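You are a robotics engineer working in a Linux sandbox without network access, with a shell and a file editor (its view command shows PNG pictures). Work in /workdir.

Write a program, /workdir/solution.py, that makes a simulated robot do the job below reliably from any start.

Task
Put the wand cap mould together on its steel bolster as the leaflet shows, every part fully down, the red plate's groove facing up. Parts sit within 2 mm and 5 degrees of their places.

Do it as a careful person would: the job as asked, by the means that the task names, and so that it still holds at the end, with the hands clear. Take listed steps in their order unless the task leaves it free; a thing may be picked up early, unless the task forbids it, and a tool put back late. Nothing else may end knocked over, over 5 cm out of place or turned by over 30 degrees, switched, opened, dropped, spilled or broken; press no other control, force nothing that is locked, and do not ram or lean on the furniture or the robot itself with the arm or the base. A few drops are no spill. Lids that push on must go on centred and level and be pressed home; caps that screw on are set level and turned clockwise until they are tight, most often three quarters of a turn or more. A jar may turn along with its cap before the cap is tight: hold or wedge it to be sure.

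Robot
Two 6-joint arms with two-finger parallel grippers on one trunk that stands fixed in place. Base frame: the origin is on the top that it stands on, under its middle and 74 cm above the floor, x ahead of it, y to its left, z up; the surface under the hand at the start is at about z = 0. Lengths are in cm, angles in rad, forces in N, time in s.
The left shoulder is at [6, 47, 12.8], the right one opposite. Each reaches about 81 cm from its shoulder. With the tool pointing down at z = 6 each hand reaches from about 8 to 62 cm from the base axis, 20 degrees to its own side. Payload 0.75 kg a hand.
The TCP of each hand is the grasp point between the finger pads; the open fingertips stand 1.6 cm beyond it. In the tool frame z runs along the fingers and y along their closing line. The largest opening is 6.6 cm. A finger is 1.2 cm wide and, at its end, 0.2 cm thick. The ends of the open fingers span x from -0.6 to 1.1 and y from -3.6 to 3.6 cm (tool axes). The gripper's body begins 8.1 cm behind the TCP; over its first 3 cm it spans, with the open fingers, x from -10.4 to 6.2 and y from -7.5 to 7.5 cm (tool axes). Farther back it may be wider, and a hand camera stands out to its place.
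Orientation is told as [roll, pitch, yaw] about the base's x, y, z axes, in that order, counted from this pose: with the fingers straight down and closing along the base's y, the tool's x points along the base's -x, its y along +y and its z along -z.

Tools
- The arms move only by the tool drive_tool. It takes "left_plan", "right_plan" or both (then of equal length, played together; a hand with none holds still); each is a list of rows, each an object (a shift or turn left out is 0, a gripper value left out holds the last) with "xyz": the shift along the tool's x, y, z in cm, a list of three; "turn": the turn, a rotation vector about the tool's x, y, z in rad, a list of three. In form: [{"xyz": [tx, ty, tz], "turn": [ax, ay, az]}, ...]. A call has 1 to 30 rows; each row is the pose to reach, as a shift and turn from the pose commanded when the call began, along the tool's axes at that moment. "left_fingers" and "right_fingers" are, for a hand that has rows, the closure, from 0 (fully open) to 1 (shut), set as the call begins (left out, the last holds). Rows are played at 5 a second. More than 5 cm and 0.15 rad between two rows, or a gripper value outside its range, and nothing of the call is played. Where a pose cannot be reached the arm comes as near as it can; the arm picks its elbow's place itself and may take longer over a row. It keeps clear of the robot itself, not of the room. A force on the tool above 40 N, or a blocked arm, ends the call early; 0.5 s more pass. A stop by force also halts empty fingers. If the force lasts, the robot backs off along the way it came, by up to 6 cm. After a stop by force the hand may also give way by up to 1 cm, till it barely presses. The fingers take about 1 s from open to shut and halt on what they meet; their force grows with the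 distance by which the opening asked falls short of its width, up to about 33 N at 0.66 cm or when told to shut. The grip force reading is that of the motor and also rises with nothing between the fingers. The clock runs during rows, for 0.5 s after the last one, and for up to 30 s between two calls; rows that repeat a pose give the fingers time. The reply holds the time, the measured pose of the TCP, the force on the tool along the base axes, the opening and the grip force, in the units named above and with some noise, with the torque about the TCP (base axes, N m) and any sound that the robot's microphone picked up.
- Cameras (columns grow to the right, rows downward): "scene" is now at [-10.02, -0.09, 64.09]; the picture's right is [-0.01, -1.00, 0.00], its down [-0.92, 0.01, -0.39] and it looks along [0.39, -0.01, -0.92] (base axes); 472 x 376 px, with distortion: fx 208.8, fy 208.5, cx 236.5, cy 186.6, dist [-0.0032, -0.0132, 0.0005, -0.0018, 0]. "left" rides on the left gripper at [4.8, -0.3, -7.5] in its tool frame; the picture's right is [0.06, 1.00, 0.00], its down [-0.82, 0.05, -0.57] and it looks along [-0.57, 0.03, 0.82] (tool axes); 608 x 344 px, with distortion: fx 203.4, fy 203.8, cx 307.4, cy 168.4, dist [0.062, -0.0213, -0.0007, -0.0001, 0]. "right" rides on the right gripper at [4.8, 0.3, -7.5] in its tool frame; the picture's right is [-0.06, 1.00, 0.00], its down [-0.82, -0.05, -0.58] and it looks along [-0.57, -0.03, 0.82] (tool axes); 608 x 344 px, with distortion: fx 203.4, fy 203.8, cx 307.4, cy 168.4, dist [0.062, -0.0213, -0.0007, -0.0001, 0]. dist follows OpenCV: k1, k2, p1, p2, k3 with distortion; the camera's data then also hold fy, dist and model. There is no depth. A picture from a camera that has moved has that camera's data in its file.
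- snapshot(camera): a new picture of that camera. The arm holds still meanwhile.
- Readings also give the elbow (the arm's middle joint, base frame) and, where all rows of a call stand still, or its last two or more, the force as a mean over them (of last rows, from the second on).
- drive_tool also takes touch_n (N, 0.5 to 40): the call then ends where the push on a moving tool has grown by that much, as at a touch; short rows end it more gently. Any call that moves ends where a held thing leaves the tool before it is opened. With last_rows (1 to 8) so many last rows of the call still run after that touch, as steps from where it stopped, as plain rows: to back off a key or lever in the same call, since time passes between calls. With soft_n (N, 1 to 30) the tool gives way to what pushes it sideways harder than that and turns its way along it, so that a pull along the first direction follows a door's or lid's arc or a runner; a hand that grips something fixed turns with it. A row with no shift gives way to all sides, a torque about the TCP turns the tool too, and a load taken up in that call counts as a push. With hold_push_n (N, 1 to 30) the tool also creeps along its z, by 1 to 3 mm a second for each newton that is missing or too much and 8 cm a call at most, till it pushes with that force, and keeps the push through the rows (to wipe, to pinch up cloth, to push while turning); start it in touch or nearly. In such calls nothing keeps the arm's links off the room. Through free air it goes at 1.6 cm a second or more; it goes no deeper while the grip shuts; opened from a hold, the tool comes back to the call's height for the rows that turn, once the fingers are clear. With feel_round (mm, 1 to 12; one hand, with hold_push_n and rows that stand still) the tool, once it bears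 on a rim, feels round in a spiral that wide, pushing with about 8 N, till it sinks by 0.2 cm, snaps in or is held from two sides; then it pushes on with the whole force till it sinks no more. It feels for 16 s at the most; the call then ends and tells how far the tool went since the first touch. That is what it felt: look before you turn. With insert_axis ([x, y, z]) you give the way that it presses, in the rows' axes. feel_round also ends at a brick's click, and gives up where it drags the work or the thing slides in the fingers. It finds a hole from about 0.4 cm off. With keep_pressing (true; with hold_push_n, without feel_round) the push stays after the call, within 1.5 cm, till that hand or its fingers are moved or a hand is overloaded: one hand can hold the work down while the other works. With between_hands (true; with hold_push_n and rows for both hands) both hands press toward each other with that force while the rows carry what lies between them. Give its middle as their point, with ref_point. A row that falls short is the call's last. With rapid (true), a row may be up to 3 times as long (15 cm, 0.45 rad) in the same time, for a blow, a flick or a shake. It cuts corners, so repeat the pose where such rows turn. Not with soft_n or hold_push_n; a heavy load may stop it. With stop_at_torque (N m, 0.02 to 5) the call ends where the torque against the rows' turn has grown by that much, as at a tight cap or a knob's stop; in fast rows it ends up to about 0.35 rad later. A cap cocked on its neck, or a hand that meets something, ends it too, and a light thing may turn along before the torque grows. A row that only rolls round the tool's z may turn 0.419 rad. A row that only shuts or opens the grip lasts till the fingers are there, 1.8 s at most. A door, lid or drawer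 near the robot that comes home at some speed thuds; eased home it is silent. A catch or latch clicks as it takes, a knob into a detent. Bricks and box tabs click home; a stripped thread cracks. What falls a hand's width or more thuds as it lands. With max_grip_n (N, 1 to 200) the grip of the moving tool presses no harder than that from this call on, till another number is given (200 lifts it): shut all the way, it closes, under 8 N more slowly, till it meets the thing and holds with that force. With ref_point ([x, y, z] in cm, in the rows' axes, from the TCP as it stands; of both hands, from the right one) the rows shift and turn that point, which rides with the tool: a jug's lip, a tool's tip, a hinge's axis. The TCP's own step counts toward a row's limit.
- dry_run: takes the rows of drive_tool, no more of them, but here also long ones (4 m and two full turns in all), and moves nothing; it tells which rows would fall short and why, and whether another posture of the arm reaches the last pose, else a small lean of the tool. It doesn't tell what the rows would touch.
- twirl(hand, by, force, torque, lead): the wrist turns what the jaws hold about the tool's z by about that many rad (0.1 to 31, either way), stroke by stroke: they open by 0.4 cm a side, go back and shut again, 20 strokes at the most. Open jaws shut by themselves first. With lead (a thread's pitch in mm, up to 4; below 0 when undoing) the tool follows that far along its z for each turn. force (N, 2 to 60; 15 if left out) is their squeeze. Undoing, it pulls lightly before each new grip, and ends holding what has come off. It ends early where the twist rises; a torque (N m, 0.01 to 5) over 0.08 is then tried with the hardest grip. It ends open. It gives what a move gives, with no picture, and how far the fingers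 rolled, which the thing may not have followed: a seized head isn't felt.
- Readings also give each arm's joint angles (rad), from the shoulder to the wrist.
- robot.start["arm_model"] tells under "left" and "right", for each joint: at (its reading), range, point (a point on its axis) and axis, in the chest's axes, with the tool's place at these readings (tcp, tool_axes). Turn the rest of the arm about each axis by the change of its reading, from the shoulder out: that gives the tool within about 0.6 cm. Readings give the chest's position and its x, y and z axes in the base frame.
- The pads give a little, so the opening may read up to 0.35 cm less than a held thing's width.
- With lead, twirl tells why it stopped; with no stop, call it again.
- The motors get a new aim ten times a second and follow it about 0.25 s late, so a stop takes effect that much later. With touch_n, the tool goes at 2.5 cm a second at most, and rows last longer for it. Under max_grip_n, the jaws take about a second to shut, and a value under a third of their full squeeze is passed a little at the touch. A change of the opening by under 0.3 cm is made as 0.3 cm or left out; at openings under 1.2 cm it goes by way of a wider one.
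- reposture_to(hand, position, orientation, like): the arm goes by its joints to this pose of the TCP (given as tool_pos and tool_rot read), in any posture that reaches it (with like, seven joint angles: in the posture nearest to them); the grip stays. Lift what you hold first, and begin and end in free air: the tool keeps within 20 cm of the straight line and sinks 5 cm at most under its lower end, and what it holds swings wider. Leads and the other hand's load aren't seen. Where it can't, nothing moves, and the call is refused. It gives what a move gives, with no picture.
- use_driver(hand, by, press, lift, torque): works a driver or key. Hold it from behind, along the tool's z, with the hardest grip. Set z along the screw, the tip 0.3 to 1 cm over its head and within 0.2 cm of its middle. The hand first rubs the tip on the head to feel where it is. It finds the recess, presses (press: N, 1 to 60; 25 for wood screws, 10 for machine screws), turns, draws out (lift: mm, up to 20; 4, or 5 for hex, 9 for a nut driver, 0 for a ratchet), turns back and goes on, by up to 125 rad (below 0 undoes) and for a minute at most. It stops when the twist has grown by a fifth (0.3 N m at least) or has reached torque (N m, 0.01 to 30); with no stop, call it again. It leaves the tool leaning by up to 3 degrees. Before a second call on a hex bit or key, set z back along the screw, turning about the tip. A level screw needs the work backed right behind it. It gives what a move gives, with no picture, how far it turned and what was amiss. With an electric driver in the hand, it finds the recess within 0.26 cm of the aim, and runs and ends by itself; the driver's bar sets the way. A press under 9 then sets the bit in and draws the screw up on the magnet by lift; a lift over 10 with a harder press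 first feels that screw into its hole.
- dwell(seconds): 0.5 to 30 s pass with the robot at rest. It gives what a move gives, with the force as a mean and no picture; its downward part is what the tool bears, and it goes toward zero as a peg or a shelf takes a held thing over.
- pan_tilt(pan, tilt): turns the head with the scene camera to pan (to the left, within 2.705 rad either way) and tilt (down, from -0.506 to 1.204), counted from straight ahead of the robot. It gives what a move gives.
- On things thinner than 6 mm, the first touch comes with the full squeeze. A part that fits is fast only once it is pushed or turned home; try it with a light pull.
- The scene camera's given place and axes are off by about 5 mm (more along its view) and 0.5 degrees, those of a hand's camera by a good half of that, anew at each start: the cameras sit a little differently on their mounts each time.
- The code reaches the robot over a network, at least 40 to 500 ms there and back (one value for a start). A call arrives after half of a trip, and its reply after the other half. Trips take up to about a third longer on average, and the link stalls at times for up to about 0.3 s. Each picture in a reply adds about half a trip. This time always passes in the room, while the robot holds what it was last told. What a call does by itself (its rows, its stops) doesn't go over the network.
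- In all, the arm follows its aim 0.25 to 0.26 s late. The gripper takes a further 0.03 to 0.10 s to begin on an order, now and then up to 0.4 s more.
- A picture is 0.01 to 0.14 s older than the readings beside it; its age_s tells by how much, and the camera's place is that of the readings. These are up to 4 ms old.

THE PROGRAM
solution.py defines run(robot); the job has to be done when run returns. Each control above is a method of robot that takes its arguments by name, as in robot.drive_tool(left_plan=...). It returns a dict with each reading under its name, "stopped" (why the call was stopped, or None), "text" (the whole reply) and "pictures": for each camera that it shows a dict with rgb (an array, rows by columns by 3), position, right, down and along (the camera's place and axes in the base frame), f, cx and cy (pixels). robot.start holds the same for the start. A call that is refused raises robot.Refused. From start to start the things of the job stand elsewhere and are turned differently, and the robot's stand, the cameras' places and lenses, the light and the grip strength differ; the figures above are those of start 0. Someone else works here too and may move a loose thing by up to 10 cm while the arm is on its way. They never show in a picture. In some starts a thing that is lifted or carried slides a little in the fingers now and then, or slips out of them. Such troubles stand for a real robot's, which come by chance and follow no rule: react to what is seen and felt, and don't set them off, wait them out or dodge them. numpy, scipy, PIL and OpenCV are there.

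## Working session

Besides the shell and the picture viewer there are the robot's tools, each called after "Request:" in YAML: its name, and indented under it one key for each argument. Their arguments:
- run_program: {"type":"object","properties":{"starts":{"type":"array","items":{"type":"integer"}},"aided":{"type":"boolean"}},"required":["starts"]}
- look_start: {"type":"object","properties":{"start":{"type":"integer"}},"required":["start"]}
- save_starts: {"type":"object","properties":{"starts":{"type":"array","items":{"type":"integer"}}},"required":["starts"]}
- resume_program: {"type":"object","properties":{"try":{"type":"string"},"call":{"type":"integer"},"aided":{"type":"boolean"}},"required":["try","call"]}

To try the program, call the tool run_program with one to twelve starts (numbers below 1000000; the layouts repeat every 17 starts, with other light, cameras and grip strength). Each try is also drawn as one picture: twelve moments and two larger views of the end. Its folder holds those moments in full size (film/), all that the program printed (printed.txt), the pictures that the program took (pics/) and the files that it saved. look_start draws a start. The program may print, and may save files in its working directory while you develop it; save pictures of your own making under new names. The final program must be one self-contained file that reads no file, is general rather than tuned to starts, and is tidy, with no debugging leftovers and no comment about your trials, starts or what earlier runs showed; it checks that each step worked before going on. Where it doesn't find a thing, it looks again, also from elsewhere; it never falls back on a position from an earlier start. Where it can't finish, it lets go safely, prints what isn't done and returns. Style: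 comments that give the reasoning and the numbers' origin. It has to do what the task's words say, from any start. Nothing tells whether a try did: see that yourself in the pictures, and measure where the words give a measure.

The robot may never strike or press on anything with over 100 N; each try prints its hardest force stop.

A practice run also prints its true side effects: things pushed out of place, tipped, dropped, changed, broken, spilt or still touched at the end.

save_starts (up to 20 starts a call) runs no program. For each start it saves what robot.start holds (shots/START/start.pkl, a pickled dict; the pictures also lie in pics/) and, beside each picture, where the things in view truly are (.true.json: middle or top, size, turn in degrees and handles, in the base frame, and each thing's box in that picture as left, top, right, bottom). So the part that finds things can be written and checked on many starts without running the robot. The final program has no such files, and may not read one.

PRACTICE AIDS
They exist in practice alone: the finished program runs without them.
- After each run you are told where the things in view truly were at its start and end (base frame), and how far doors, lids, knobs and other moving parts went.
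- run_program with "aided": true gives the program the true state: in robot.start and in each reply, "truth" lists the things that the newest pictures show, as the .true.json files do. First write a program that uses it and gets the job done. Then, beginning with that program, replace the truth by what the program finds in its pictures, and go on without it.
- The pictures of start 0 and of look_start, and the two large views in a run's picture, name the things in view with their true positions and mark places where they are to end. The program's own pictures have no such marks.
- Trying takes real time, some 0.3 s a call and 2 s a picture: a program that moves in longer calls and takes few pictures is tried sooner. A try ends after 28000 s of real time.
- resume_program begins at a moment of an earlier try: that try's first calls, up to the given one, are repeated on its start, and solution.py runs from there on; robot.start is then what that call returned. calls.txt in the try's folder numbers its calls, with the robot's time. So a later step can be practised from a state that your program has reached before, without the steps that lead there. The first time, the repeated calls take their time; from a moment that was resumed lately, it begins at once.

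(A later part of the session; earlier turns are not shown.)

```bash
cd /workdir; cat src/p5_plan.py
```

```text
# ----------------------------------------------------------------------------------------------
# Planning: what stands in the way, how to get somewhere, where to look from, how to grip
# ----------------------------------------------------------------------------------------------

TABLE = (block((-60, 120), (-120, 120), (-5, 0)), np.eye(4))
# The trunk with its foot, and round each shoulder the room that the robot's guard keeps free.
ROBOT = [(drum([(6, 0), (6, 2), (3.5, 3), (3.5, 60)]), np.eye(4))] + [
    (drum([(10.5, 0), (10.5, 17)]), shift(6, y)) for y in (-47, 47)]
FOREARM_SKIN = np.vstack([circle(0, 0, -z, 3.2, 8)[:, :3] for z in np.arange(-3, 16, 2.0)])
HOVER = 4.5         # the open hand takes its last look this far above its grip


def opening_for(shape):
    return min(OPEN, shape.width + 1.4)


def hand_hold(shape, around, lean, deeper=0.0):
    """The tool's pose in the frame of the shape that it grips.  A part that stands on its head is
    taken farther from that end, so that the fingertips stay off the mat."""
    return tool_at(0, 0, shape.hold - 0.55 * (abs(lean) > 115 * DEG), around, lean) @ shift(*-PINCH) @ shift(z=deeper)


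class Planner:
    def __init__(self, robot):
        self.arms = [Arm(robot, 'right'), Arm(robot, 'left')]
        self.things = []
        self.screens = []       # bodies that stand in the way but are never fitted

    def bodies(self, *but):
        held = [arm.held for arm in self.arms]
        return [body for thing in self.things if thing not in but and thing not in held for body in thing.bodies()]

    def hand_points(self, arm, q, opening, grip=None, shape=None):
        frames = arm.foot() @ arm.chain(arm.true_angles(q, arm.load))
        skin = [PALM_SKIN, finger_skin(opening)] + ([] if grip is None else [moved(grip, shape.skin)])
        return np.vstack([moved(frames[-1], np.vstack(skin)), moved(frames[3], FOREARM_SKIN)])

    def room(self, arm, q, opening, *but):
        """The empty hand's clearance at these joint angles."""
        return clearance(self.hand_points(arm, q, opening), self.bodies(*but) + self.screens + ROBOT + [TABLE])

    # Travelling

    def routes(self, arm, goal):
        """Joint paths to the goal that keep clear of things, the lowest and shortest first:
        straight up, across, and straight down."""
        bodies = self.bodies() + self.screens + [TABLE]

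        def points(q):
            return self.hand_points(arm, q, arm.opening, arm.grip, arm.held and arm.held.shape)

        def raised(q, height):
            rise = max(0.0, height - points(q)[:, 2].min())
            above = arm.angles_for(shift(z=rise) @ arm.tool(q))
            return above if leeway(above) > 0 else q - (0, rise / 50, 0, 0, 0, 0)

        def leg(a, b):
            count = max(np.abs(b - a).max() / 0.09, length((arm.tool(a) - arm.tool(b))[:3, 3]) / 2.5)
            shares = (1 - np.cos(np.linspace(0, math.pi, int(1.3 * count) + 3)[1:])) / 2
            return [a + (b - a) * share for share in shares] if count > 0.05 else []

        def clear(path, room):
            return all(clearance(P, bodies) > room and clearance(P, ROBOT) > -0.5 for P in map(points, path[::2]))

        end = arm.angles_for(goal)
        leaving, arriving = (min(1.8, 0.7 * clearance(points(q), bodies) - 0.1) for q in (arm.q, end))
        if length((arm.tool() - goal)[:3, 3]) < 9 and np.abs(end - arm.q).max() < 0.7:
            if clear(leg(arm.q, end), min(leaving, arriving)):
                yield leg(arm.q, end) + [end]
        # A loose part that has not been seen stands 4.5 cm high at most, so crossings stay above that.
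        for height, inward in (6.5, 0), (10, 0), (10, 0.5), (14, 0), (14, 1), (20, 1):
            a, b = raised(arm.q, height), raised(end, height)
            middle = raised((a + b) / 2 + inward * np.array([0, -0.35, 0.5, 0, -0.15, 0]), height)
            across = leg(a, b) if length(middle - (a + b) / 2) < 0.02 else leg(a, middle) + leg(middle, b)
            if leeway(middle) > -0.01 and clear(across, 1.8) and clear(leg(arm.q, a), leaving) and clear(leg(b, end), arriving):
                yield leg(arm.q, a) + across + leg(b, end) + [end]

    def in_the_way(self, arm):
        return length((arm.tool() - self.rest(arm))[:3, 3]) > 6

    def travel(self, arm, goal):
        for other in self.arms:
            if other is not arm and self.in_the_way(other):
                self.drive(other, self.rest(other))
        self.drive(arm, goal)

    def park(self):
        for arm in self.arms:
            if self.in_the_way(arm):
                self.drive(arm, self.rest(arm))

    def drive(self, arm, goal):
        for path in itertools.islice(self.routes(arm, goal), 3):
            if arm.can_follow(path):
                return arm.follow(path)
        raise NoWay(f'no clear way for the {arm.side} arm')

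    @staticmethod
    def rest(arm):
        """Where an arm waits, out of the other's way and of the scene camera's view of the table."""
        return tool_at(24, -56 * arm.mirror, 22, -0.4 * arm.mirror)

    # Looking

    def vantage(self, arm, point, distance, slant, bearing, around):
        """A tool pose from which the camera sees the point, that far off and about that far from
        straight above, and much of the points around it.  bearing is the wanted way to the camera."""
        options = []
        # The fingers cover the sides of the picture's lower half.
        rays = unit(np.array([(0, -0.1, 1), (0, -0.42, 1), (-0.55, -0.4, 1), (0.55, -0.4, 1)])) @ arm.mount[:3, :3].T
        for yaw, lean, ray in itertools.product(np.arange(-180, 180, 20) * DEG, np.array([-30, -18, -5, 10, 25]) * DEG, rays):
            tool = tool_at(0, 0, 0, yaw, lean)
            way = tool[:3, :3] @ ray
            tool[:3, 3] = point - distance * way - tool[:3, :3] @ arm.mount[:3, 3]
            q = arm.angles_for(tool)
            if leeway(q) > 0.03:
                cost = 6 * abs(math.acos(-way[2]) - slant) + 1.5 * unit(way[:2]) @ bearing + 2 * max(0, 0.9 - q[2])
                options.append((cost + 0.4 * np.abs(q - arm.q).max() - 5 * arm.preview(q).visible(around, ()).mean(), tool, q))
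        for cost, tool, q in sorted(options, key=lambda option: option[0]):
            points = self.hand_points(arm, q, arm.opening)
            if points[:, 2].min() > 5.5 and clearance(points, self.bodies() + self.screens + ROBOT) > 1.6:
                return tool
        raise NoWay(f'the {arm.side} hand has no place to look from')

    # Gripping

    def reach_cost(self, arm, thing, tool, opening, rise, margin=0.15):
        """What speaks against bringing the hand straight down to this pose; None if it cannot be.
        Plans are made with more margin than is asked when they are carried out."""
        low, high = arm.angles_for(tool), arm.angles_for(shift(z=rise) @ tool)
        if min(leeway(low), leeway(high)) < 0.2 * margin - 0.02 or abs(low[5] - high[5]) > 1:
            return None
        if self.room(arm, low, opening, thing) < margin - 0.07:
            return None
        # The fingertips end just above what the thing rests on; what counts is the room beside them.
        room = min(self.room(arm, low + (high - low) * up / rise, opening, thing) for up in (0.8, 0.5 * rise, rise))
        if room < margin:
            return None
        return (3 * max(0, 0.9 - room) + 2 * max(0, 1.15 - min(low[2], high[2]))
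                + 2 * max(0, 0.2 - min(leeway(low), leeway(high))) + 0.05 * abs(low[5]))

    def picks(self, thing, arm, lean):
        """The cheapest way to grip the thing at this lean to its axis, as (cost, hand_hold)."""
        shape, found = thing.shape, []
        level = math.atan2(thing.pose[2, 1], thing.pose[2, 0])      # turned so, the fingers close level
        for around in level + np.arange(0, 360, 15) * DEG if shape.round else (0, math.pi):
            for deeper in (0, -0.2, -0.4, -0.55):
                hold = hand_hold(shape, around, lean, deeper)
                tool = thing.pose @ hold
                if tool[2, 2] > -0.58 or abs(tool[2, 1]) > (0.45 if shape.width > 4 else 0.13):
                    break
                cost = self.reach_cost(arm, thing, tool, opening_for(shape), HOVER)
                if cost is not None:
                    found.append((cost - 2 * deeper + 3 * abs(tool[2, 1]), hold))
                    break
                if leeway(arm.angles_for(tool)) < 0.01:
                    break
        return min(found, key=lambda option: option[0], default=None)

    def puts(self, arm, thing, grip, goal, rise, margin=0.15):
        """The cheapest of the goal's equal turns about its axis, as (cost, pose)."""
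        shape, found = thing.shape, []
        turns = np.arange(0, 360, 15) * DEG if shape.round else (0, math.pi)
        for pose in (goal @ turn('z', angle) for angle in turns):
            tool = pose @ inverse(grip)
            if tool[2, 2] < -0.58 and abs(tool[2, 1]) < 0.2:
                # A part may be let go a little above its place, where the fingers would touch down first.
                lift = max(0.0, goal[2, 3] + shape.sunk + 0.2 - moved(tool, FINGER_TIP[:2])[:, 2].min())
                cost = self.reach_cost(arm, thing, shift(z=lift) @ tool, min(OPEN, shape.width + 0.9), max(rise - lift, 2), margin)
                if cost is not None:
                    found.append((cost, pose))
        return min(found, key=lambda option: option[0], default=None)

    def touches(self, arm, thing, goals, opening, turns, leans=(-4, -14, 8, -25, 20)):
        """The cheapest way to have the fingertips on the origin of each goal in turn, as (cost, the
        tool's pose in the goals' frames).  The hand's turns and leans are in degrees."""
        found = []
        for around, lean in itertools.product(turns, leans):
            tips = moved(tool_at(0, 0, 0, 0, lean * DEG), FINGER_TIP[:2])
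            corner = np.average(FINGER_TIP[:2], axis=0, weights=np.exp(-tips[:, 2] / 0.1)) * (1, 0, 1)
            hold = tool_at(0, 0, 0, around * DEG, lean * DEG) @ shift(*-corner)
            costs = (self.reach_cost(arm, thing, shift(z=0.4) @ goal @ hold, opening + 0.6, 4.0) for goal in goals)
            costs = list(itertools.takewhile(lambda cost: cost is not None, costs))
            if len(costs) == len(goals):
                found.append((max(costs) + abs(lean) / 30 + 0.3 * np.abs(arm.angles_for(goals[0] @ hold) - arm.q).max(), hold))
        return min(found, key=lambda option: option[0], default=None)

    def transfer(self, thing, goal, rise, picks=None):
        """The best (arm, hand_hold) that takes the thing from where it is to the goal, or None."""
        found, picks = [], picks or partial(self.picks, thing)
        upright = tilt_of(thing.pose) < 50 * DEG and tilt_of(goal) < 50 * DEG
        # From -12 degrees the camera sees a held part from nearly above, and still sees its lower
        # end.  The flat ring shows how it is tilted only to a slanting look.
        best = 8 if thing.shape is RING else -12
        leans = sorted((-44, -35, -27, -20, -12, -4, 8, 16, 26, 36, 45), key=lambda lean: abs(lean - best)) if upright else range(-175, 180, 5)
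        for arm, lean in itertools.product(self.arms, np.array(leans) * DEG):
            cost = 1.5 * abs(lean - best * DEG) * upright + 0.01 * length((thing.pose - arm.shoulder)[:2, 3])
            if found and cost > min(option[0] for option in found):
                continue
            pick = picks(arm, lean)
            put = pick and self.puts(arm, thing, inverse(pick[1]), goal, rise)
            if put:
                found.append((cost + pick[0] + put[0], arm, pick[1]))
        return min(found, key=lambda option: option[0])[1:] if found else None
```

```bash
cd /workdir; cat src/p6_find.py
```

```text
# ----------------------------------------------------------------------------------------------
# Finding things
# ----------------------------------------------------------------------------------------------

MAT = np.array(list(itertools.product(np.arange(0, 57, 2.0), np.arange(-56, 57, 2.0), [1.8])))
SIGHT = 36          # farther off than this, a part is under 12 pixels wide in a hand camera
# The leaflet leans back on a stand, facing the robot; its origin is the middle of its lower edge.
LEAFLET_LEAN = shift(z=0.8) @ turn('x', 59 * DEG) @ shift(y=14.85)
LEAFLET_STAND = Solid([(x, y, z) for x in (-21, 21) for y, z in ((0, 0), (19.2, 0), (19.2, 26.5), (11.6, 26.5))])


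def nearness(point, radius):
    return np.exp(-0.5 * ((MAT[:, :2] - point[:2]) ** 2).sum(1) / radius ** 2)


def is_level(pose):
    return tilt_of(pose) < 1e-4


def loose_fit(shape, pose, play):
    """The stiffness for a part that rests about there, give or take play cm along the table."""
    about = inverse(pose) @ shift(*moved(pose, (0, 0, shape.height / 2)))
    if shape is RING or not shape.round or 8 * DEG < tilt_of(pose) < 82 * DEG:      # these may lean on something
        return spread([play, play, 0.3, 0.06, 0.06, 0.05], about)
    return spread([play, play, 0.12, 0.006, 0.006, 0.15], about)


class Finder(Planner):
    def __init__(self, robot):
        super().__init__(robot)
        self.robot = robot
        self.calibration = Calibration(self.arms)
        self.bolster = None
        self.overview = None        # the table as it was before the step in hand
        self.last_seen = None       # where a part was before it went missing
        self.finds = []             # where parts were taken to be during the step in hand

    def slabs(self):
        held = [arm.held for arm in self.arms]
        return [thing for thing in self.things if not thing.shape.round and thing not in held]

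    def missing(self):
        return [shape for shape in KIT if sum(thing.shape is shape for thing in self.things) < KIT[shape]]

    def lose(self, thing):
        self.things.remove(thing)
        self.calibration.forget(thing)
        self.last_seen = thing.middle()

    def survey(self):
        for arm in self.arms:
            arm.anchor()
        self.scan_table([LEAFLET, RACK, BOLSTER, RED, GOLD, BLUE, SILVER, BOARD], [0.8])
        self.bolster = next((thing for thing in self.things if thing.shape is BOLSTER), None)
        if self.bolster is None or not self.screens:
            raise Trouble('the bolster and the leaflet were not both found')
        for arm in self.arms[::-1]:
            self.calibrate(arm)
        self.find_missing()

    # The big things

    def glance(self, pan=0.0):
        """A picture of the whole table, with the arms out of it."""
        self.park()
        self.robot.pan_tilt(pan=pan, tilt=1.166)
        picture = self.robot.snapshot(camera='scene')['pictures']['scene']
        note('scene')
        return View(picture, camera_pose(picture))

    def scan_table(self, shapes, heights, least_score=0.8):
        """Finds big things with the scene camera, to about 2 cm; plates at about these heights.
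        True matches score from 0.95 to 1.6.  What it does not find, it looks for again with the head turned."""
        for pan in (0, 0.4, -0.4):
            if shapes:
                view = self.glance(pan)
                shapes = [shape for shape in shapes if not self.scan_for(view, shape, heights, least_score)]

    def scan_for(self, view, shape, heights, least_score):
        likeness = view.likeness(shape.tone)
        # What is known and of like colour is not looked at again; the board shows only between its plates.
        known = [body for thing in self.slabs() for body in thing.bodies()
                 if shape is BOARD or math.dist(thing.shape.tone[1:], shape.tone[1:]) < 0.3]
        likeness[view.silhouette(known + self.screens)] = 0.5 * (shape is BOARD)
        attitudes = [LEAFLET_LEAN] if shape is LEAFLET else [shift(z=z) for z in (heights if shape.mass else [0])]
        yaws = np.arange(-120, -59, 2) if shape is LEAFLET else np.arange(-180, 180 if shape is RACK else 0, 3)
        score, pose = max((scan(view, shape, likeness, attitude, yaws * DEG) for attitude in attitudes), key=lambda found: found[0])
        note('scan', shape.name, score, pose)
        if score < least_score:
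            return False
        pose = fit([view], shape, pose, spread([1, 1, 0.01, 0.001, 0.001, 0.05]), (), (2, 1.5, 1.5)).pose
        if shape is LEAFLET:
            self.screens = [(LEAFLET_STAND, pose @ inverse(LEAFLET_LEAN))]
        else:
            self.things.append(Thing(shape, lying_at(*pose[:2, 3], pose[2, 3] * bool(shape.mass), yaw_of(pose)), sure=False))
        return True

    def sight(self, arm):
        """Takes a picture, measures the slabs in it, and calibrates the arm by those that lie level."""
        view = arm.look()
        for thing in sorted(self.slabs(), key=lambda t: t is not self.bolster):
            shape, others, count = thing.shape, self.bodies(thing), self.calibration.count(arm)
            stands_firm = shape in (BOLSTER, RACK) or thing.sure and is_level(thing.pose) and shape is not BOARD
            if not stands_firm and (count < 4 or thing.sure) or length((view.pose - thing.pose)[:3, 3]) > SIGHT:
                continue
            if len(view.edges(shape, thing.pose, others)) < 0.4 * len(shape.outline):
                continue
            # The first sighting may be 45 px off, by 6 degrees and 1 cm of the readings.
            rough = count < 3 or not thing.sure
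            leans = (-7, 0, 7) if shape in KIT and not stands_firm else (0,)
            heights = (0,) if shape is BOARD else (-1, 0, 1)
            variants = [lying_at(0, 0, z, yaw * DEG) @ turn('y', lean * DEG)
                        for z in heights for yaw in (-4, 0, 4) for lean in leans] if rough else [np.eye(4)]
            # Too little of the board's outline shows to tell its height and tilt, but it lies on the mat.
            stiffness = spread([2, 2, 0.1, 0.004, 0.004, 0.1] if shape is BOARD else [2, 2, 2, 0.1, 0.1, 0.1])
            found = search(view, shape, thing.pose, stiffness, others, 45 if count < 2 else 22 if rough else 14, variants)
            note('fit', 'cal', shape.name, found.pose, found.support, step_of(inverse(thing.pose) @ found.pose))
            # A fit that is off by a hole's pitch reaches 0.65, one that mistakes a plate's lean 0.8.
            if found.support > (0.7 if shape is BOARD else 0.75 if stands_firm else 0.85) and found.count > 70:
                thing.sure = True
                if stands_firm:
                    self.calibration.add(arm, view, thing, found)
                    self.calibration.solve()
                    view = arm.view_of(view.picture)
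                else:
                    thing.pose = self.settled(found.pose)
        for thing in self.slabs():
            for x, y in view.pixels(moved(thing.pose, view.edges(thing.shape, thing.pose, self.bodies(thing))[:, :3])):
                cv2.circle(view.explained, (round(x), round(y)), 2, 1, -1)
        return view

    @staticmethod
    def settled(pose):
        """A slab that seems to lie about level on the mat or on the board's rails does so exactly."""
        for z in (0, RAIL_TOP):
            if tilt_of(pose) < 2.5 * DEG and abs(pose[2, 3] - z) < 0.5:
                return lying_at(*pose[:2, 3], z, yaw_of(pose))
        return pose

    def calibrate(self, arm):
        """Seven views of the bolster, in postures as different as the job will need; once more,
        from higher up, if they do not show it well."""
        stands = [((-3, -3, 16), 0, -10), ((0, 0, 14), -45, -25), ((0, 0, 13), -80, -25), ((0, -5, 12), -75, -18),
                  ((-5, -4, 14), 30, 0), ((-3, -10, 14), 80, 0), ((-9, -8, 15), 0, 5)]
        for rise in (0, 3):
            for (x, y, z), yaw, lean in stands:
                x, y = self.bolster.pose[:2, 3] + (x, y * arm.mirror)
                tool = tool_at(x, y, z + rise, yaw * arm.mirror * DEG, lean * DEG)
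                q = arm.angles_for(tool)
                if leeway(q) > 0.03 and self.room(arm, q, OPEN) > 3:
                    self.travel(arm, tool)
                    self.sight(arm)
            if self.calibration.count(arm) >= 4:
                return
        raise Trouble(f'the {arm.side} camera does not make out the bolster')

    def examine(self, plate):
        """Measures a plate that went missing, from three sides."""
        arm, views = self.arms[int(plate.pose[1, 3] > 0)], []
        for bearing in plate.pose[:2, 1], -plate.pose[:2, 1], plate.pose[:2, 0]:
            around = moved(plate.pose, plate.shape.outer)
            self.travel(arm, self.vantage(arm, plate.middle() * (1, 1, 0) + (0, 0, 4), 23, 25 * DEG, bearing, around))
            views.append(arm.look())
        found = self.propped(plate, views)
        note('fit', 'examine', plate.shape.name, found.pose, found.support, step_of(inverse(plate.pose) @ found.pose), found.count)
        if found.support > 0.55 and found.count > 150:
            plate.pose, plate.sure = self.settled(found.pose), True

    def propped(self, plate, views):
        """A plate that was dropped may lean both ways, which a single picture does not tell.  So each
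        view makes guesses at all tilts, and the one wins that most edges of all views agree with."""
        shape, others, stiffness, fits = plate.shape, self.bodies(plate), spread([3, 3, 3, 0.3, 0.3, 0.2]), []
        places = [lying_at(*plate.pose[:2, 3], z, yaw_of(plate.pose) + yaw * DEG) for z in (1, 3.5, 6.5) for yaw in (-8, 0, 8)]
        for view, lean, roll in itertools.product(views, (-28, -14, 0, 14, 28), (-18, 0, 18)):
            starts = [place @ turn('y', lean * DEG) @ turn('x', roll * DEG) for place in places]
            guess = search(view, shape, starts[4], stiffness, others, 45, inverse(starts[4]) @ starts).pose
            fits.append(fit(views, shape, guess, stiffness, others, (12, 8, 5, 3, 2, 2)))
        return max(fits, key=lambda f: f.support * f.count)

    # The small parts

    def sweep(self, worth):
        """Yields views of the mat.  worth tells for each point of MAT how much a look at it is
        worth; it fades with each view that shows the point, so a second look comes from elsewhere."""
        stands, shown, bodies = [], [], self.bodies() + self.screens + ROBOT
        for arm, x, y, yaw in itertools.product(self.arms, (12, 21, 30, 39, 48), range(-54, 4, 8), (-90, -45, 0, 45, 90, 135)):
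            tool = tool_at(x, y * arm.mirror, 17, yaw * arm.mirror * DEG, -22 * DEG)
            q = arm.angles_for(tool)
            if leeway(q) > 0.05 and q[2] > 0.8 and self.room(arm, q, OPEN) > 3:
                view = arm.preview(q)
                near = np.linalg.norm(MAT - view.pose[:3, 3], axis=1) < SIGHT - 3
                corners = MAT[near, None] + np.array([(-1, -1, 0), (1, -1, 4), (1, 1, 0), (-1, 1, 4)])
                near[near] = view.visible(corners.reshape(-1, 3), ()).reshape(-1, 4).all(1)
                near[near] = view.visible(MAT[near] + (0, 0, 1.5), bodies) if near.any() else False
                stands.append((arm, tool))
                shown.append(near)
        shown = np.array(shown, float)
        while (gains := shown @ worth).max() > 3:
            ways = np.array([length((arm.tool() - tool)[:3, 3]) + 10 * length((arm.tool() - tool)[:3, 0]) for arm, tool in stands])
            busy = np.array([any(self.in_the_way(other) for other in self.arms if other is not arm) for arm, tool in stands])
            best = np.argmax(gains / (40 + ways + 120 * busy))
            arm, tool = stands[best]
            seen, shown[best] = shown[best] > 0, 0
            try:
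                self.travel(arm, tool)
            except NoWay:
                continue
            worth[seen] *= 0.12
            yield self.sight(arm)

    def floor(self, shape, foot, upright):
        """The height on which a part stands whose lowest point is over foot."""
        top = 0.0
        for thing in self.slabs():
            x, y, _ = moved(inverse(thing.pose), foot)
            if thing.shape is RACK and upright and shape.radius < 1.1 and any(math.hypot(x - u, y - v) < 1.6 for u, v in POCKETS):
                return POCKET_FLOOR
            for solid in thing.shape.solids:
                if solid.distance(np.array([x, y, solid.middle[2]])) < 0:
                    top = max(top, moved(thing.pose, (x, y, solid.corners[:, 2].max()))[2])
        return top

    def resting(self, view, pixel, shape, attitude, foot):
        """The pose of a part that rests in this attitude with its middle at the pixel."""
        middle, floor = moved(attitude, (0, 0, shape.height / 2))[2], RAIL_TOP
        for _ in range(2):
            floor = self.floor(shape, view.ground(pixel, floor + middle)[0] + foot, is_level(attitude))
        return shift(*view.ground(pixel, floor + middle)[0, :2], floor) @ attitude

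    def rests_at(self, view, pixel, shape):
        """For each way in which a part can rest near the pixel, the pose that matches the picture best."""
        for attitudes in shape.rests:
            best = 0.24, None, None
            place = self.resting(view, pixel, shape, *attitudes[0]) @ inverse(attitudes[0][0])
            for attitude in attitudes:
                edges = view.edges(shape, place @ attitude[0], ())[::2]
                if len(edges) > 12:
                    score, offset = view.best_shift(*view.trace(edges, place @ attitude[0]), 14)
                    best = max(best, (score, attitude, offset), key=lambda option: option[0])
            if best[1] is not None:
                pose = self.resting(view, pixel + best[2], shape, *best[1])
                yield search(view, shape, pose, loose_fit(shape, pose, 1), (), 3).pose

    def guesses(self, view, area):
        """The missing parts that the view may show near these points of the mat, at knots of edges
        that have their tone."""
        knots = view.knots()
        if not len(knots):
            return []
        points = view.ground(knots, 1.5)
        known = view.silhouette([body for thing in self.things if thing.shape.round for body in thing.bodies()] + self.screens + ROBOT)
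        knots = knots[(np.linalg.norm(points - view.pose[:3, 3], axis=1) < SIGHT) & ~known[knots[:, 1], knots[:, 0]]
                      & (np.linalg.norm(points[:, None] - area, axis=2).min(1) < 4)]
        found = []
        for shape in (shape for shape in self.missing() if shape.round):
            like = cv2.dilate(cv2.blur(view.likeness(shape.tone), (3, 3)), np.ones((21, 21)))
            found += [(shape, pose) for knot in knots if like[knot[1], knot[0]] > 0.25 for pose in self.rests_at(view, knot, shape)]
        return found

    def merit(self, shape, pose, views, *but):
        """How well the views show such a part there, and the widest angle between those that have
        it in sight.  A true part gets about 1; holes, hoses and their plugs stay under 0.75.  Polished
        flanks may mirror the mat and show no edge, but then the part's tone stands out."""
        racks = [thing for thing in self.things if thing.shape is RACK]     # its pockets show what stands in them
        others, total, ways, contrasts = self.bodies(*but, *racks) + self.screens + ROBOT, np.zeros((2, 4)), [], []
        for view in views:
            if length((view.pose - pose)[:3, 3]) < SIGHT + 2:
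                share = view.agreement(shape, pose, others)
                total += share
                if share[1].sum() > 15:
                    ways.append(unit((view.pose - pose)[:3, 3]))
                    contrasts.append(view.contrast(shape, pose))
        parallax = math.acos(min([a @ b for a, b in itertools.combinations(ways, 2)] + [1]))
        return (total[0] / (total[1] + 4)).mean() / shape.plain + 0.5 * max(0, np.mean(contrasts or 0)), parallax

    def leaning(self, shape, pose, views):
        """A part that was dropped may lean on something.  Returns the pose, of any tilt, on which
        the views agree, if they do so clearly better than on the given one."""
        middle, others = moved(pose, (0, 0, shape.height / 2)), self.bodies() + self.screens
        views = [view for view in views if length(view.pose[:3, 3] - middle) < SIGHT][-6:]
        tips = [np.zeros(3)] + [0.45 * np.array([math.cos(a), math.sin(a), 0]) for a in np.arange(6) * math.pi / 3]
        best = self.merit(shape, pose, views)[0] + 0.2, pose
        for start in (shift(*middle) @ motion(np.r_[0, 0, 0, tip]) @ shift(*-middle) @ pose for tip in tips):
            found = fit(views, shape, start, spread([0.5] * 3 + [0.2] * 3, shift(z=shape.height / 2)), others, (6, 4, 3, 2)).pose
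            best = max(best, (self.merit(shape, found, views)[0], found), key=lambda option: option[0])
        upside_down = shape is BUSH and best[1][2, 2] < -0.1        # its two ends are alike
        return best[1] @ shift(z=shape.height) @ turn('x', math.pi) if upside_down else best[1]

    def choose(self, guesses, album, worth, least_merit, least_parallax):
        """Takes the best guesses that views from different sides bear out, asks for another view
        where one is lacking, and returns the guesses that are worth keeping, the best first."""
        rated, kept, claimed = [], [], []
        for shape, pose in (guess for guess in guesses if guess[0] in self.missing()):
            merit, parallax = self.merit(shape, pose, album)
            letdowns = sum(length(find - Thing(shape, pose).middle()) < 2 for find in self.finds)
            rated.append((merit - 0.1 * min(letdowns, 3), parallax, shape, pose))
        # Of rivals for one place the best one rules, and standing is likelier than lying.
        for merit, parallax, shape, pose in sorted(rated, key=lambda guess: 0.15 * math.sin(tilt_of(guess[3])) - guess[0]):
            thing, axis = Thing(shape, pose), moved(pose, np.outer((0.2, 0.5, 0.8), (0, 0, shape.height)))
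            known = [body for other in self.things if other.shape in KIT for body in other.bodies()]
            if merit < 0.5 or shape not in self.missing() or clearance(axis, known) < 0.2:
                continue
            note('guess', shape.name, pose, merit, parallax)
            kept.append((shape, pose))
            if merit > least_merit - 0.08 and clearance(axis, claimed) > 0.3:
                claimed += thing.bodies()
                if parallax < least_parallax:
                    np.maximum(worth, 8 * nearness(thing.middle(), 1.5), out=worth)
                elif merit > least_merit:
                    self.things.append(thing)
                    self.finds.append(thing.middle())
        return kept[:40]

    def hunt(self, worth, least_merit):
        """Sweeps where worth says, till every part is known and measured.  If none is plainly
        found, the best guesses are taken, down to least_merit."""
        album, guesses, area = [], [], MAT[worth > 0]
        for view in self.sweep(worth):
            album = album[-24:] + [view]
            guesses = self.choose(guesses + self.guesses(view, area), album, worth, 0.78, 25 * DEG)
            doubtful = [thing for thing in self.things if thing.shape in KIT and not thing.sure]
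            if not doubtful and not any(shape.round for shape in self.missing()):
                return
            for thing in doubtful:
                np.maximum(worth, 0.5 * nearness(thing.middle(), 5), out=worth)
        self.choose(guesses + [(shape, self.leaning(shape, pose, album)) for shape, pose in guesses[:5]], album, worth, least_merit, 0)

    def changes(self):
        """Round which points of MAT the table looks otherwise than before this step.  A part makes a
        difference of 0.3 or more, the camera's grain one of under 0.1."""
        view = self.glance()
        difference = np.linalg.norm(cv2.GaussianBlur(view.log - self.overview.log, (0, 0), 1.2), axis=2)
        return view.sample(cv2.dilate(difference, np.ones((7, 7))), view.pixels(MAT)[None])[0] > 0.17

    def find_missing(self):
        """Looks for what is missing of the kit: first where it was and where the table has changed,
        and then all over the mat."""
        plates = [shape for shape in self.missing() if not shape.round]
        near = np.zeros(len(MAT)) if self.last_seen is None else nearness(self.last_seen, 7)
        if plates:
            self.scan_table(plates, [0.8, 3.5, 6.5], 0.55)      # a leaning plate scores less
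            for thing in [thing for thing in self.things if thing.shape in plates]:
                self.examine(thing)
        elif self.overview:
            self.hunt(60.0 * (self.changes() | (near > 0.95)), 0.58)
        if plates or self.missing():
            self.hunt(1 + 30 * near, 0.78)

    def free_spots(self, thing):
        """Places on the bare mat with room all round, in easy reach and near the thing."""
        bodies, spots = self.bodies(thing) + self.screens + ROBOT, []
        for x, y in itertools.product(np.arange(13, 42, 2.0), np.arange(-48, 49, 2.0)):
            points = moved(shift(x, y), thing.shape.skin[::3])
            room = clearance(points, bodies)
            if room > 2 and self.overview.shows_mat(points).all():
                spots.append((0.03 * length(thing.pose[:2, 3] - (x, y)) - room + 0.1 * max(0, 19 - x), x, y))
        chosen = []
        for cost, x, y in sorted(spots):
            if all(math.hypot(x - u, y - v) > 5 for u, v in chosen):
                chosen.append((x, y))
        return chosen[:8]

    # Close looks

    def refit(self, view, thing):
        """The thing's pose in a close view.  From afar it may have been seen the wrong way round,
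        or it may have toppled since; that is believed if many more edges match."""
        shape, poses, others, fits = thing.shape, [thing.pose], self.bodies(thing), []
        variants = [np.eye(4)] if shape is not RING else [
            turn(axis, angle * DEG) for axis, angle in (('x', 0), ('x', -8), ('x', 8), ('y', -8), ('y', 8))]
        if shape.round and shape is not RING:
            poses += self.rests_at(view, view.pixels(thing.middle()), shape)
        if abs(thing.pose[2, 2]) < 0.5:
            poses.append(shift(*thing.middle()) @ turn('z', math.pi) @ shift(*-thing.middle()) @ thing.pose)
        for pose in poses:
            stiffness = loose_fit(shape, pose, 0.6)
            first = search(view, shape, pose, stiffness, others, 14, variants)
            # A highlight and a shadow beside it can pass for the outline, so fits from all round compete.
            fits.append(max([first] + [fit([view], shape, pose, stiffness, others, start=shift(x, y) @ first.pose)
                                       for x, y in ((0.5, 0), (0, 0.5), (-0.5, 0), (0, -0.5))], key=lambda f: f.support))
        return max(fits, key=lambda f: f.support + 0.15 * (f is fits[0]))

    def relocate(self, arm, thing):
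        """Finds the thing again from close by; someone may have moved it meanwhile."""
        view, shape = arm.look(), thing.shape
        found = self.refit(view, thing)
        merit = max(found.support, self.merit(shape, found.pose, [view], thing)[0] if shape.round else 0)
        note('fit', 'pre', shape.name, found.pose, found.support, step_of(inverse(thing.pose) @ found.pose), merit)
        if merit < 0.55:        # from so near, a part scores over 0.6 and an empty place under 0.45
            self.lose(thing)
            raise Trouble(f'the {shape.name} is not where it was')
        self.calibration.forget(thing)
        thing.pose = found.pose
        return view

    def confirm(self, arm, thing):
        """A last look before the fingers touch the thing."""
        before = thing.pose
        self.relocate(arm, thing)
        if tilt_of(inverse(before) @ thing.pose) > 20 * DEG:
            raise Trouble(f'the {thing.shape.name} does not lie as it seemed to')

    def see_grip(self, arm, view):
        """How the held thing sits in the fingers.  It seldom slides or swings there unless it was
        pressed on a rim; else that is believed only if many more edges match."""
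        shape = arm.held.shape
        if not arm.holds():
            raise Trouble(f'the {shape.name} has slipped out of the fingers')
        pinch, expected, others = inverse(arm.grip) @ shift(*PINCH), arm.tool() @ arm.grip, self.bodies()
        found = search(view, shape, expected, spread([0.15, 0.04, 0.15, 0.01, 0.06 if shape is RING else 0.02, 0.01], pinch), others, 5)
        if found.support < 0.7 or arm.jolted:
            swing = 0 if shape is SPRUE else 24     # its stem is hidden, and a dark disc shows no tilt
            swings = [pinch @ shift(z=z) @ turn('y', angle * DEG) @ inverse(pinch) for angle in range(-swing, swing + 1, 6) for z in (-0.5, 0, 0.5)]
            slid = search(view, shape, expected, spread([0.5, 0.04, 0.5, 0.01, 0.01 * (1 + swing), 0.01], pinch), others, 12, swings)
            note('fit', 'slid', shape.name, slid.pose, slid.support, step_of(inverse(expected @ pinch) @ slid.pose @ pinch))
            if slid.support > 0.4 and slid.support * slid.count > (found.support + (0.03 if arm.jolted else 0.15)) * found.count:
                found = slid
        note('fit', 'grip', shape.name, found.pose, found.support, step_of(inverse(expected @ pinch) @ found.pose @ pinch))
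        return inverse(arm.tool()) @ found.pose
```

```bash
cd /workdir; sed -n 1,330p src/p7_job.py
```

```text
# ----------------------------------------------------------------------------------------------
# The job
# ----------------------------------------------------------------------------------------------

TRIES = 12          # for each step of the leaflet
PUSHES = 6          # for centring the top parts
CENTRED = 0.11      # the task's 0.2, less twice the error of measuring it


class Seat:
    """Where a part belongs on the bolster, and the heights of the rims that it must pass."""

    def __init__(self, shape, x, z, gates):
        self.shape, self.place = shape, shift(x, 0, z)
        self.thing = None                       # the part, once it is home
        self.gates = [gate - z for gate in gates]
        self.rise = self.gates[0] + 1.8         # the part takes its last look from this far above
        self.wide = shape.width > 4             # the plates and the ring

    def is_down(self, sits):
        """A picture tells the height to about 3 mm.  A part that is caught rests on a rim 1.2 cm
        or more above its seat, or is cocked, which lifts its middle by 0.6 cm or more."""
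        return length(sits[:2, 3]) < 0.35 and -0.8 < sits[2, 3] < 0.45

    def is_home(self, sits):
        """A cocked plate leans by 4 degrees or more, the ring by 16."""
        return self.is_down(sits) and tilt_of(sits) < (10 if self.shape.round else 2.5) * DEG

    def is_entered(self, sits):
        """Whether it has passed the last rim, so that a push takes it home; the ring, on one side."""
        if self.shape is RING:
            return sits[2, 3] < self.gates[-1] - 0.25 and length(sits[:2, 3]) < 0.6 and tilt_of(sits) < 30 * DEG
        return self.shape is BUSH or sits[2, 3] < self.gates[-1] - 0.6 and length(sits[:2, 3]) < 0.35 and tilt_of(sits) < 10 * DEG


def leaflet():
    """The steps in the leaflet's order.  The bolster's holes go down to 0.8, so the pillars
    end at 7.8 and the pins at 5.3; the plates' tops follow from their thicknesses."""
    return ([Seat(PILLAR, x, 0.8, [2.4]) for x in POSTS] + [Seat(PIN, x, 0.8, [2.4]) for x in CORES]
            + [Seat(GOLD, 0, 2.4, [7.8, 5.3]), Seat(SILVER, 0, 3.4, [7.8, 5.3])]
            + [Seat(BUSH, x, 3.4, [7.8, 5.6]) for x in POSTS]
            + [Seat(RED, 0, 5.6, [7.8]), Seat(BLUE, 0, 6.6, [7.8]), Seat(SPRUE, 0, 6.7, [8.0]), Seat(RING, 0, 8.0, [9.5])])


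def shows_groove(view, pose):
    """Whether the red plate's top has the runner: a line along its middle, which is a tenth or
    more darker than the faces beside it."""
    def brightness(y):
        points = moved(pose, line((-3.5, y, RED.height), (3.5, y, RED.height))[:, :3])
        return view.sample(view.log, view.pixels(points)[None])[0, :, 0]

    return min(np.median(brightness(y) - (brightness(y - 0.5) + brightness(y + 0.5)) / 2) for y in np.arange(-0.3, 0.31, 0.05)) < -0.04


class Job(Finder):
    def __init__(self, robot):
        super().__init__(robot)
        self.seats = leaflet()
        self.astray = math.inf      # how far the top parts were last measured to be off the middle
        self.looked_twice = False   # whether a part that allows no grip was looked for anew in this step

    def place_of(self, seat):
        return self.bolster.pose @ seat.place

    def filled(self):
        return [seat for seat in self.seats if seat.thing]

    def loose(self, shape):
        placed = [seat.thing for seat in self.seats]
        return [thing for thing in self.things if thing.shape is shape and thing not in placed]

    # Watching the mould

    def landmarks(self, view, carried):
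        """The parts of the mould by which to find it in this view, and what may hide them.  The
        plates hide most of the bolster, so the topmost one is fitted with it.  The top plate has
        2 mm of play, and the last parts sit on it: for them it counts alone."""
        seats = [seat for seat in self.filled() if not seat.shape.round][-1:]
        seats = [seat for seat in seats if len(view.edges(seat.shape, seat.thing.pose, self.bodies(seat.thing) + carried)) > 25]
        placed = [(seat.shape, seat.place) for seat in seats]
        if not seats or seats[0].shape is not BLUE:
            placed.append((BOLSTER, np.eye(4)))
        return Stack(placed), self.bodies(self.bolster, *(seat.thing for seat in seats)) + carried

    def see_mould(self, view, carried=()):
        """The mould's pose as this very picture has it, whatever error the calibration has left;
        None if it is plainly not there."""
        (stack, others), expected = self.landmarks(view, list(carried)), self.bolster.pose
        # The plates under the top one can make it seem wider, and so nearer, than it is.
        depth = 0.04 if stack.parts[0][0] is BLUE else 0.15
        found = fit([view], stack, expected, spread([0.15, 0.15, depth, 0.005, 0.005, 0.006]), others)
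        # It may have been nudged, or moved; only a clearly better match of many edges is believed.
        for play, reach, angles in (0.5, 12, [0]), (2, 45, range(-12, 13, 3)):
            if found.support < 0.65 and found.count > 80:
                wide = search(view, stack, expected, spread([play, play, 0.1, 0.005, 0.005, 0.05 * play]), others,
                              reach, [turn('z', angle * DEG) for angle in angles])
                found = wide if wide.support > max(0.7, found.support + 0.2) and wide.count > 80 else found
        miss = step_of(inverse(expected) @ found.pose)
        note('fit', 'mould', 'bolster', found.pose, found.support, miss, found.count)
        if found.support < 0.55:
            return None if found.support < 0.4 and found.count > 80 else expected
        if found.count > 80 and (length(miss[:2]) > 0.5 or abs(miss[5]) > 1.5 * DEG):
            self.move_mould(found.pose)
        return found.pose

    def move_mould(self, pose):
        self.bolster.pose = lying_at(*pose[:2, 3], 0, yaw_of(pose))
        self.calibration.forget(self.bolster)
        for seat in self.filled():
            self.calibration.forget(seat.thing)
            seat.thing.pose = self.place_of(seat)

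    def find_mould(self):
        """Looks for the mould with the scene camera, by its topmost slab."""
        shape, place = ([(BOLSTER, np.eye(4))] + [(seat.shape, seat.place) for seat in self.filled() if not seat.shape.round])[-1]
        mould, known = [self.bolster] + [seat.thing for seat in self.filled()], self.things
        self.park()
        self.things = [thing for thing in known if thing not in mould]
        self.scan_table([shape], [place[2, 3]])
        found, self.things, self.bolster.sure = [thing.pose for thing in self.things if thing not in known], known, True
        # That camera is good to 2 cm.  The mould looks the same when turned by half a turn.
        if found and length((found[0] - self.bolster.pose)[:2, 3]) > 2:
            self.move_mould(max((found[0], found[0] @ turn('z', math.pi)), key=lambda T: T[:3, 0] @ self.bolster.pose[:3, 0]))

    def see_seat(self, views, seat, thing):
        """How the part sits at its seat, as its pose there; None if it is not to be seen."""
        shape, goal = seat.shape, self.place_of(seat)
        # The plate in which a bush lies flush must not be taken to hide it.
        others = [(solid, shift(z=-0.2) @ pose) for solid, pose in self.bodies(thing)]
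        likenesses = [view.likeness(shape.tone) for view in views]

        def colour(pose):
            face = moved(pose, shape.face)
            seen = np.concatenate([view.sample(likeness, view.pixels(face)[None])[0, view.visible(face, others)]
                                   for view, likeness in zip(views, likenesses)])
            return seen.mean() if len(seen) else 0.0

        if shape is BUSH:       # sunk in, it has no edges of its own: what counts is how high its brass reaches
            heights = np.arange(0, seat.gates[-1] + 0.4, 0.3)
            colours = np.array([colour(goal @ shift(z=z)) for z in heights])
            note('fit', 'seat', shape.name, goal, colours.max(), np.zeros(6), colours)
            return shift(z=heights[colours > 0.7 * colours.max()].max()) if colours.max() > 0.1 else None
        # One picture cannot tell a shift from a rise, so it is only asked about the seat's own axis.
        play, lean, reaches = (0.1, 0.05, (4, 3, 2, 1.5)) if len(views) == 1 else (0.5, 0.3, (8, 5, 3, 2, 1.5))
        leans = [np.eye(4)] + [turn(axis, angle * DEG) for axis in ('xy' if shape is RING else 'y' * (not shape.round))
                               for angle in ((-16, 16) if shape.round else (-4, 4))]
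        stiffness = spread([play, play, 2, lean if shape.round else 0.01, lean, 0.2 * play])      # a plate cocks lengthways
        fits = [fit(views, shape, goal, stiffness, others, reaches, goal @ shift(z=z) @ start)
                for z in np.arange(0, seat.gates[0] + 0.7, 0.4) for start in leans]
        found = max(fits, key=lambda f: f.support * min(1, f.count / 30))
        note('fit', 'seat', shape.name, found.pose, found.support, step_of(inverse(goal) @ found.pose), colour(found.pose))
        return inverse(goal) @ found.pose if found.support > 0.55 and found.count > 20 and colour(found.pose) > 0.03 else None

    def look_round(self, seat, ends_first=False):
        """Yields views of the seat from up to three sides, each put right by the mould that it shows."""
        arm, top, seen = max(self.arms, key=self.in_the_way), moved(self.place_of(seat), (0, 0, seat.shape.height)), False
        across = self.bolster.pose[:2, 1] * -np.sign(self.bolster.pose[0, 1])
        along = across[::-1] * (arm.mirror, -arm.mirror)
        around = np.vstack([moved(self.bolster.pose, BOLSTER.outer)] + [top] * 12)
        for bearing in (along, -along, across) if ends_first else (across, -across, along):
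            self.travel(arm, self.vantage(arm, top, 19 if seat.wide else 14, 33 * DEG, bearing, around))
            view = arm.look()
            mould = self.see_mould(view)
            if mould is not None:
                view.shift_by(self.bolster.pose @ inverse(mould))
                seen = True
                yield view
        if not seen:
            self.bolster.sure = False
            raise Trouble('the mould is not where it was')

    def inspect(self, seat, thing):
        """How the part sits at its seat, or None.  It takes more views while it does not seem home."""
        views = []
        for view in self.look_round(seat):
            views.append(view)
            sits = self.see_seat(views, seat, thing)
            if sits is not None and seat.is_home(sits) and len(views) > seat.wide:
                break
        return sits

    def check(self, seat):
        """Sees whether a part that was last known to be at the seat is home, and presses it down if
        need be.  Else the part is noted as it stands, or as missing."""
        near = [thing for thing in self.loose(seat.shape) if length((thing.pose - self.place_of(seat))[:2, 3]) < 3]
        if not near and seat.shape in self.missing() and self.last_seen is not None:
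            if length((self.last_seen - self.place_of(seat)[:3, 3])[:2]) < 3:       # it may have fallen in
                near, self.last_seen = [Thing(seat.shape, self.place_of(seat))], None
                self.things += near
        if not near:
            return
        thing = near[0]
        for spare in (2, 1, 0):
            sits = self.inspect(seat, thing)
            if sits is None:
                return self.lose(thing)
            if seat.is_home(sits) or seat.is_down(sits) and not spare:
                seat.thing, thing.pose = thing, self.place_of(seat)
                return
            thing.pose = self.place_of(seat) @ sits
            if not spare or not seat.is_entered(sits):
                return
            self.press(max(self.arms, key=self.in_the_way), seat, thing)

    def offsets(self, views, seats):
        """How far these seated parts lie off their places, along the base's x and y, to about 0.4 mm.
        The errors of the cameras are solved for along with them, by the bolster."""
        parts = [(seat.thing, seat.place) for seat in seats] + [(self.bolster, np.eye(4))]
        play, errors = np.array([0.3, 0.3, 0.03]), [0.2] * 3 + [0.005] * 3
        H = np.diag(np.concatenate([errors] * len(views) + [play] * len(seats) + [0.001 * play]) ** -2)
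        g, first = np.zeros(len(H)), 6 * len(views)
        for (k, view), (n, (part, place)) in itertools.product(enumerate(views), enumerate(parts)):
            found = fit([view], Stack([(part.shape, place)]), self.bolster.pose, spread(errors), self.bodies(part))
            J = np.eye(6, len(H), 6 * k)
            J[[0, 1, 5], first + 3 * n + np.arange(3)] = 1
            H += J.T @ found.information @ J
            g += J.T @ (found.information + spread(errors)) @ step_of(inverse(self.bolster.pose) @ found.pose)
        return np.linalg.solve(H, g)[first:-3].reshape(-1, 3)[:, :2] @ self.bolster.pose[:2, :2].T

    # Picking up

    def pick(self, thing, goal, rise):
        """Lifts the thing in a grip by which it can be put at the goal, and returns the arm that holds it."""
        shape = thing.shape
        for _ in range(4):
            plan = self.transfer(thing, goal, rise)
            if plan is None:
                raise Trouble(f'no grip takes the {shape.name} where it has to go')
            (arm, hold), planned = plan, thing.pose
            note('plan', shape.name, arm.side, planned, hold)
            self.travel(arm, shift(z=HOVER) @ planned @ hold)
            view = self.relocate(arm, thing)
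            # A round part's turn about its own axis means nothing.
            change = step_of(inverse(planned) @ thing.pose)
            if length(change * (1, 1, 1, 8, 8, 8 * (not shape.round))) < 0.7:
                break
        if shape is RED and not shows_groove(view, thing.pose):
            raise Trouble('the red plate shows no groove on top')
        arm.set_fingers(opening_for(shape))
        self.reach_down(arm, thing.pose @ hold)
        before = thing.pose
        self.confirm(arm, thing)
        if length((thing.pose - before)[:2, 3]) > 0.15:
            arm.move(shift(z=0.8) @ arm.tool(), 0.4)
            self.reach_down(arm, thing.pose @ hold)
        arm.set_fingers(0)
        note('shut', shape.name, arm.opening)
        if abs(arm.opening + 0.1 - shape.width) > 0.3:
            arm.set_fingers(opening_for(shape))
            self.lose(thing)
            raise Trouble(f'the fingers did not close on the {shape.name}')
        arm.take(thing)
        arm.load = shape.mass
        arm.move(shift(z=3.5) @ arm.tool(), 0.5, free=False)
        if not arm.holds():
            raise Trouble(f'the {shape.name} has slipped out of the fingers')
        if clearance(moved(arm.tool() @ arm.grip, shape.skin), self.bodies()) < 0.3:        # it is still on a pillar
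            self.lift_clear(arm, arm.tool())
        return arm

    def reach_down(self, arm, tool):
        """Brings the open hand down to its grip, in ever shorter steps that keep it in line.  If it
        does not get on, the fingertips may already be on the mat, so less is asked of it."""
        if arm.tool()[2, 3] - tool[2, 3] > 2.8:
            arm.move(shift(z=2.2) @ tool)
        before, stalls = math.inf, 0
        for _ in range(10):
            miss = (arm.tool() - tool)[:3, 3]
            stalls, before = stalls + (0.1 < miss[2] > before - 0.04), miss[2]
            if miss[2] < 0.1 + 0.08 * stalls and length(miss[:2]) < 0.08 + 0.03 * stalls:
                break
            arm.step_down(shift(z=max(0, miss[2] - np.clip(0.5 * miss[2], 0.25, 0.7))) @ tool)
        note('reached', miss)

    # Putting down

    def lower(self, arm, grip, goal, gates, end):
        """Lowers the frame that sits at grip in the tool toward the goal, till it is at most end
        above it or does not get on.  Before each gate it waits till it is in line.  Returns the
        height that is left."""
        waits, stalls, wanted, before, bias, firmness = 0, 0, None, math.inf, np.zeros(2), arm.firmness()
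        least_step = min(0.3, 7 / firmness)
        for _ in range(50):
            miss = (arm.tool() @ grip - goal)[:3, 3]
            height, astray = miss[2], length(miss[:2])
            behind = 0 if wanted is None else height - wanted
            stalls, before = (stalls + 1) * (behind > 0.67 * least_step and height > before - 0.05), height
            note('lower', miss, behind)
            # 8 N beyond the part's weight slide it down a chamfer, but seldom swing it in the fingers.
            if height < end or behind > max(0.2, (8 + 10 * arm.load) / firmness):
                break
            gap = min([height - gate for gate in gates if height > gate - 0.4], default=height - end + 0.5)
            step = np.clip(0.5 * (gap - 0.2), least_step, 0.9)
            if 0.05 < gap < 0.55 and astray > 0.08 and waits < 4:
                step, waits = 0.04, waits + 1
            free = height - step > max(gates) - 0.1 and stalls < 2
            if not free:
                bias = np.clip(bias - 0.4 * miss[:2], -0.25, 0.25)
            wanted = height - step if free or wanted is None else min(height, wanted) - step
            arm.step_down(shift(*bias, wanted) @ goal @ inverse(grip), free)
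        return height

    def let_go(self, arm, pose):
        """Opens the fingers and lifts them off the thing, which is then taken to be at pose."""
        thing, tool = arm.held, arm.tool()
        arm.held, arm.grip, arm.load, thing.pose = None, None, 0.0, pose
        arm.follow([arm.q + (0, 0.001, 0, 0, 0, 0)], free=False)        # takes the push off
        arm.set_fingers(min(OPEN, thing.shape.width + 0.9))
        self.lift_clear(arm, tool)

    def lift_clear(self, arm, tool):
        """Lifts the hand straight up from the given pose, with what it holds, above all that stands
        near it.  Only there does an empty hand open wide."""
        low = moved(tool, PINCH) if arm.held is None else (tool @ arm.grip)[:3, 3]
        bodies = [moved(pose, solid.corners) for solid, pose in self.bodies()]
        top = max([P[:, 2].max() for P in bodies if length(P.mean(0)[:2] - low[:2]) < 8], default=0)
        if low[2] < top + 2.5:
            arm.move(shift(z=max(3.0, top + 2.5 - low[2])) @ tool, 0.6, free=arm.held is None)
        if arm.held is None and arm.opening < OPEN - 0.1:
            arm.set_fingers(OPEN)

    def lookout(self, arm, hover):
        """A tool pose beside the hover over a seat.  From there the camera sees a held plate beside
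        the mould, and a small part against the bare mat, where no hole can be taken for it."""
        options, bodies = [], self.bodies() + self.screens + ROBOT
        for along, across in itertools.product((0, -5, 5), (-10.5, -8, 8, 10.5)):
            tool = shift(*self.bolster.pose[:3, :3] @ (along, across, 0.7)) @ hover
            q = arm.angles_for(tool)
```

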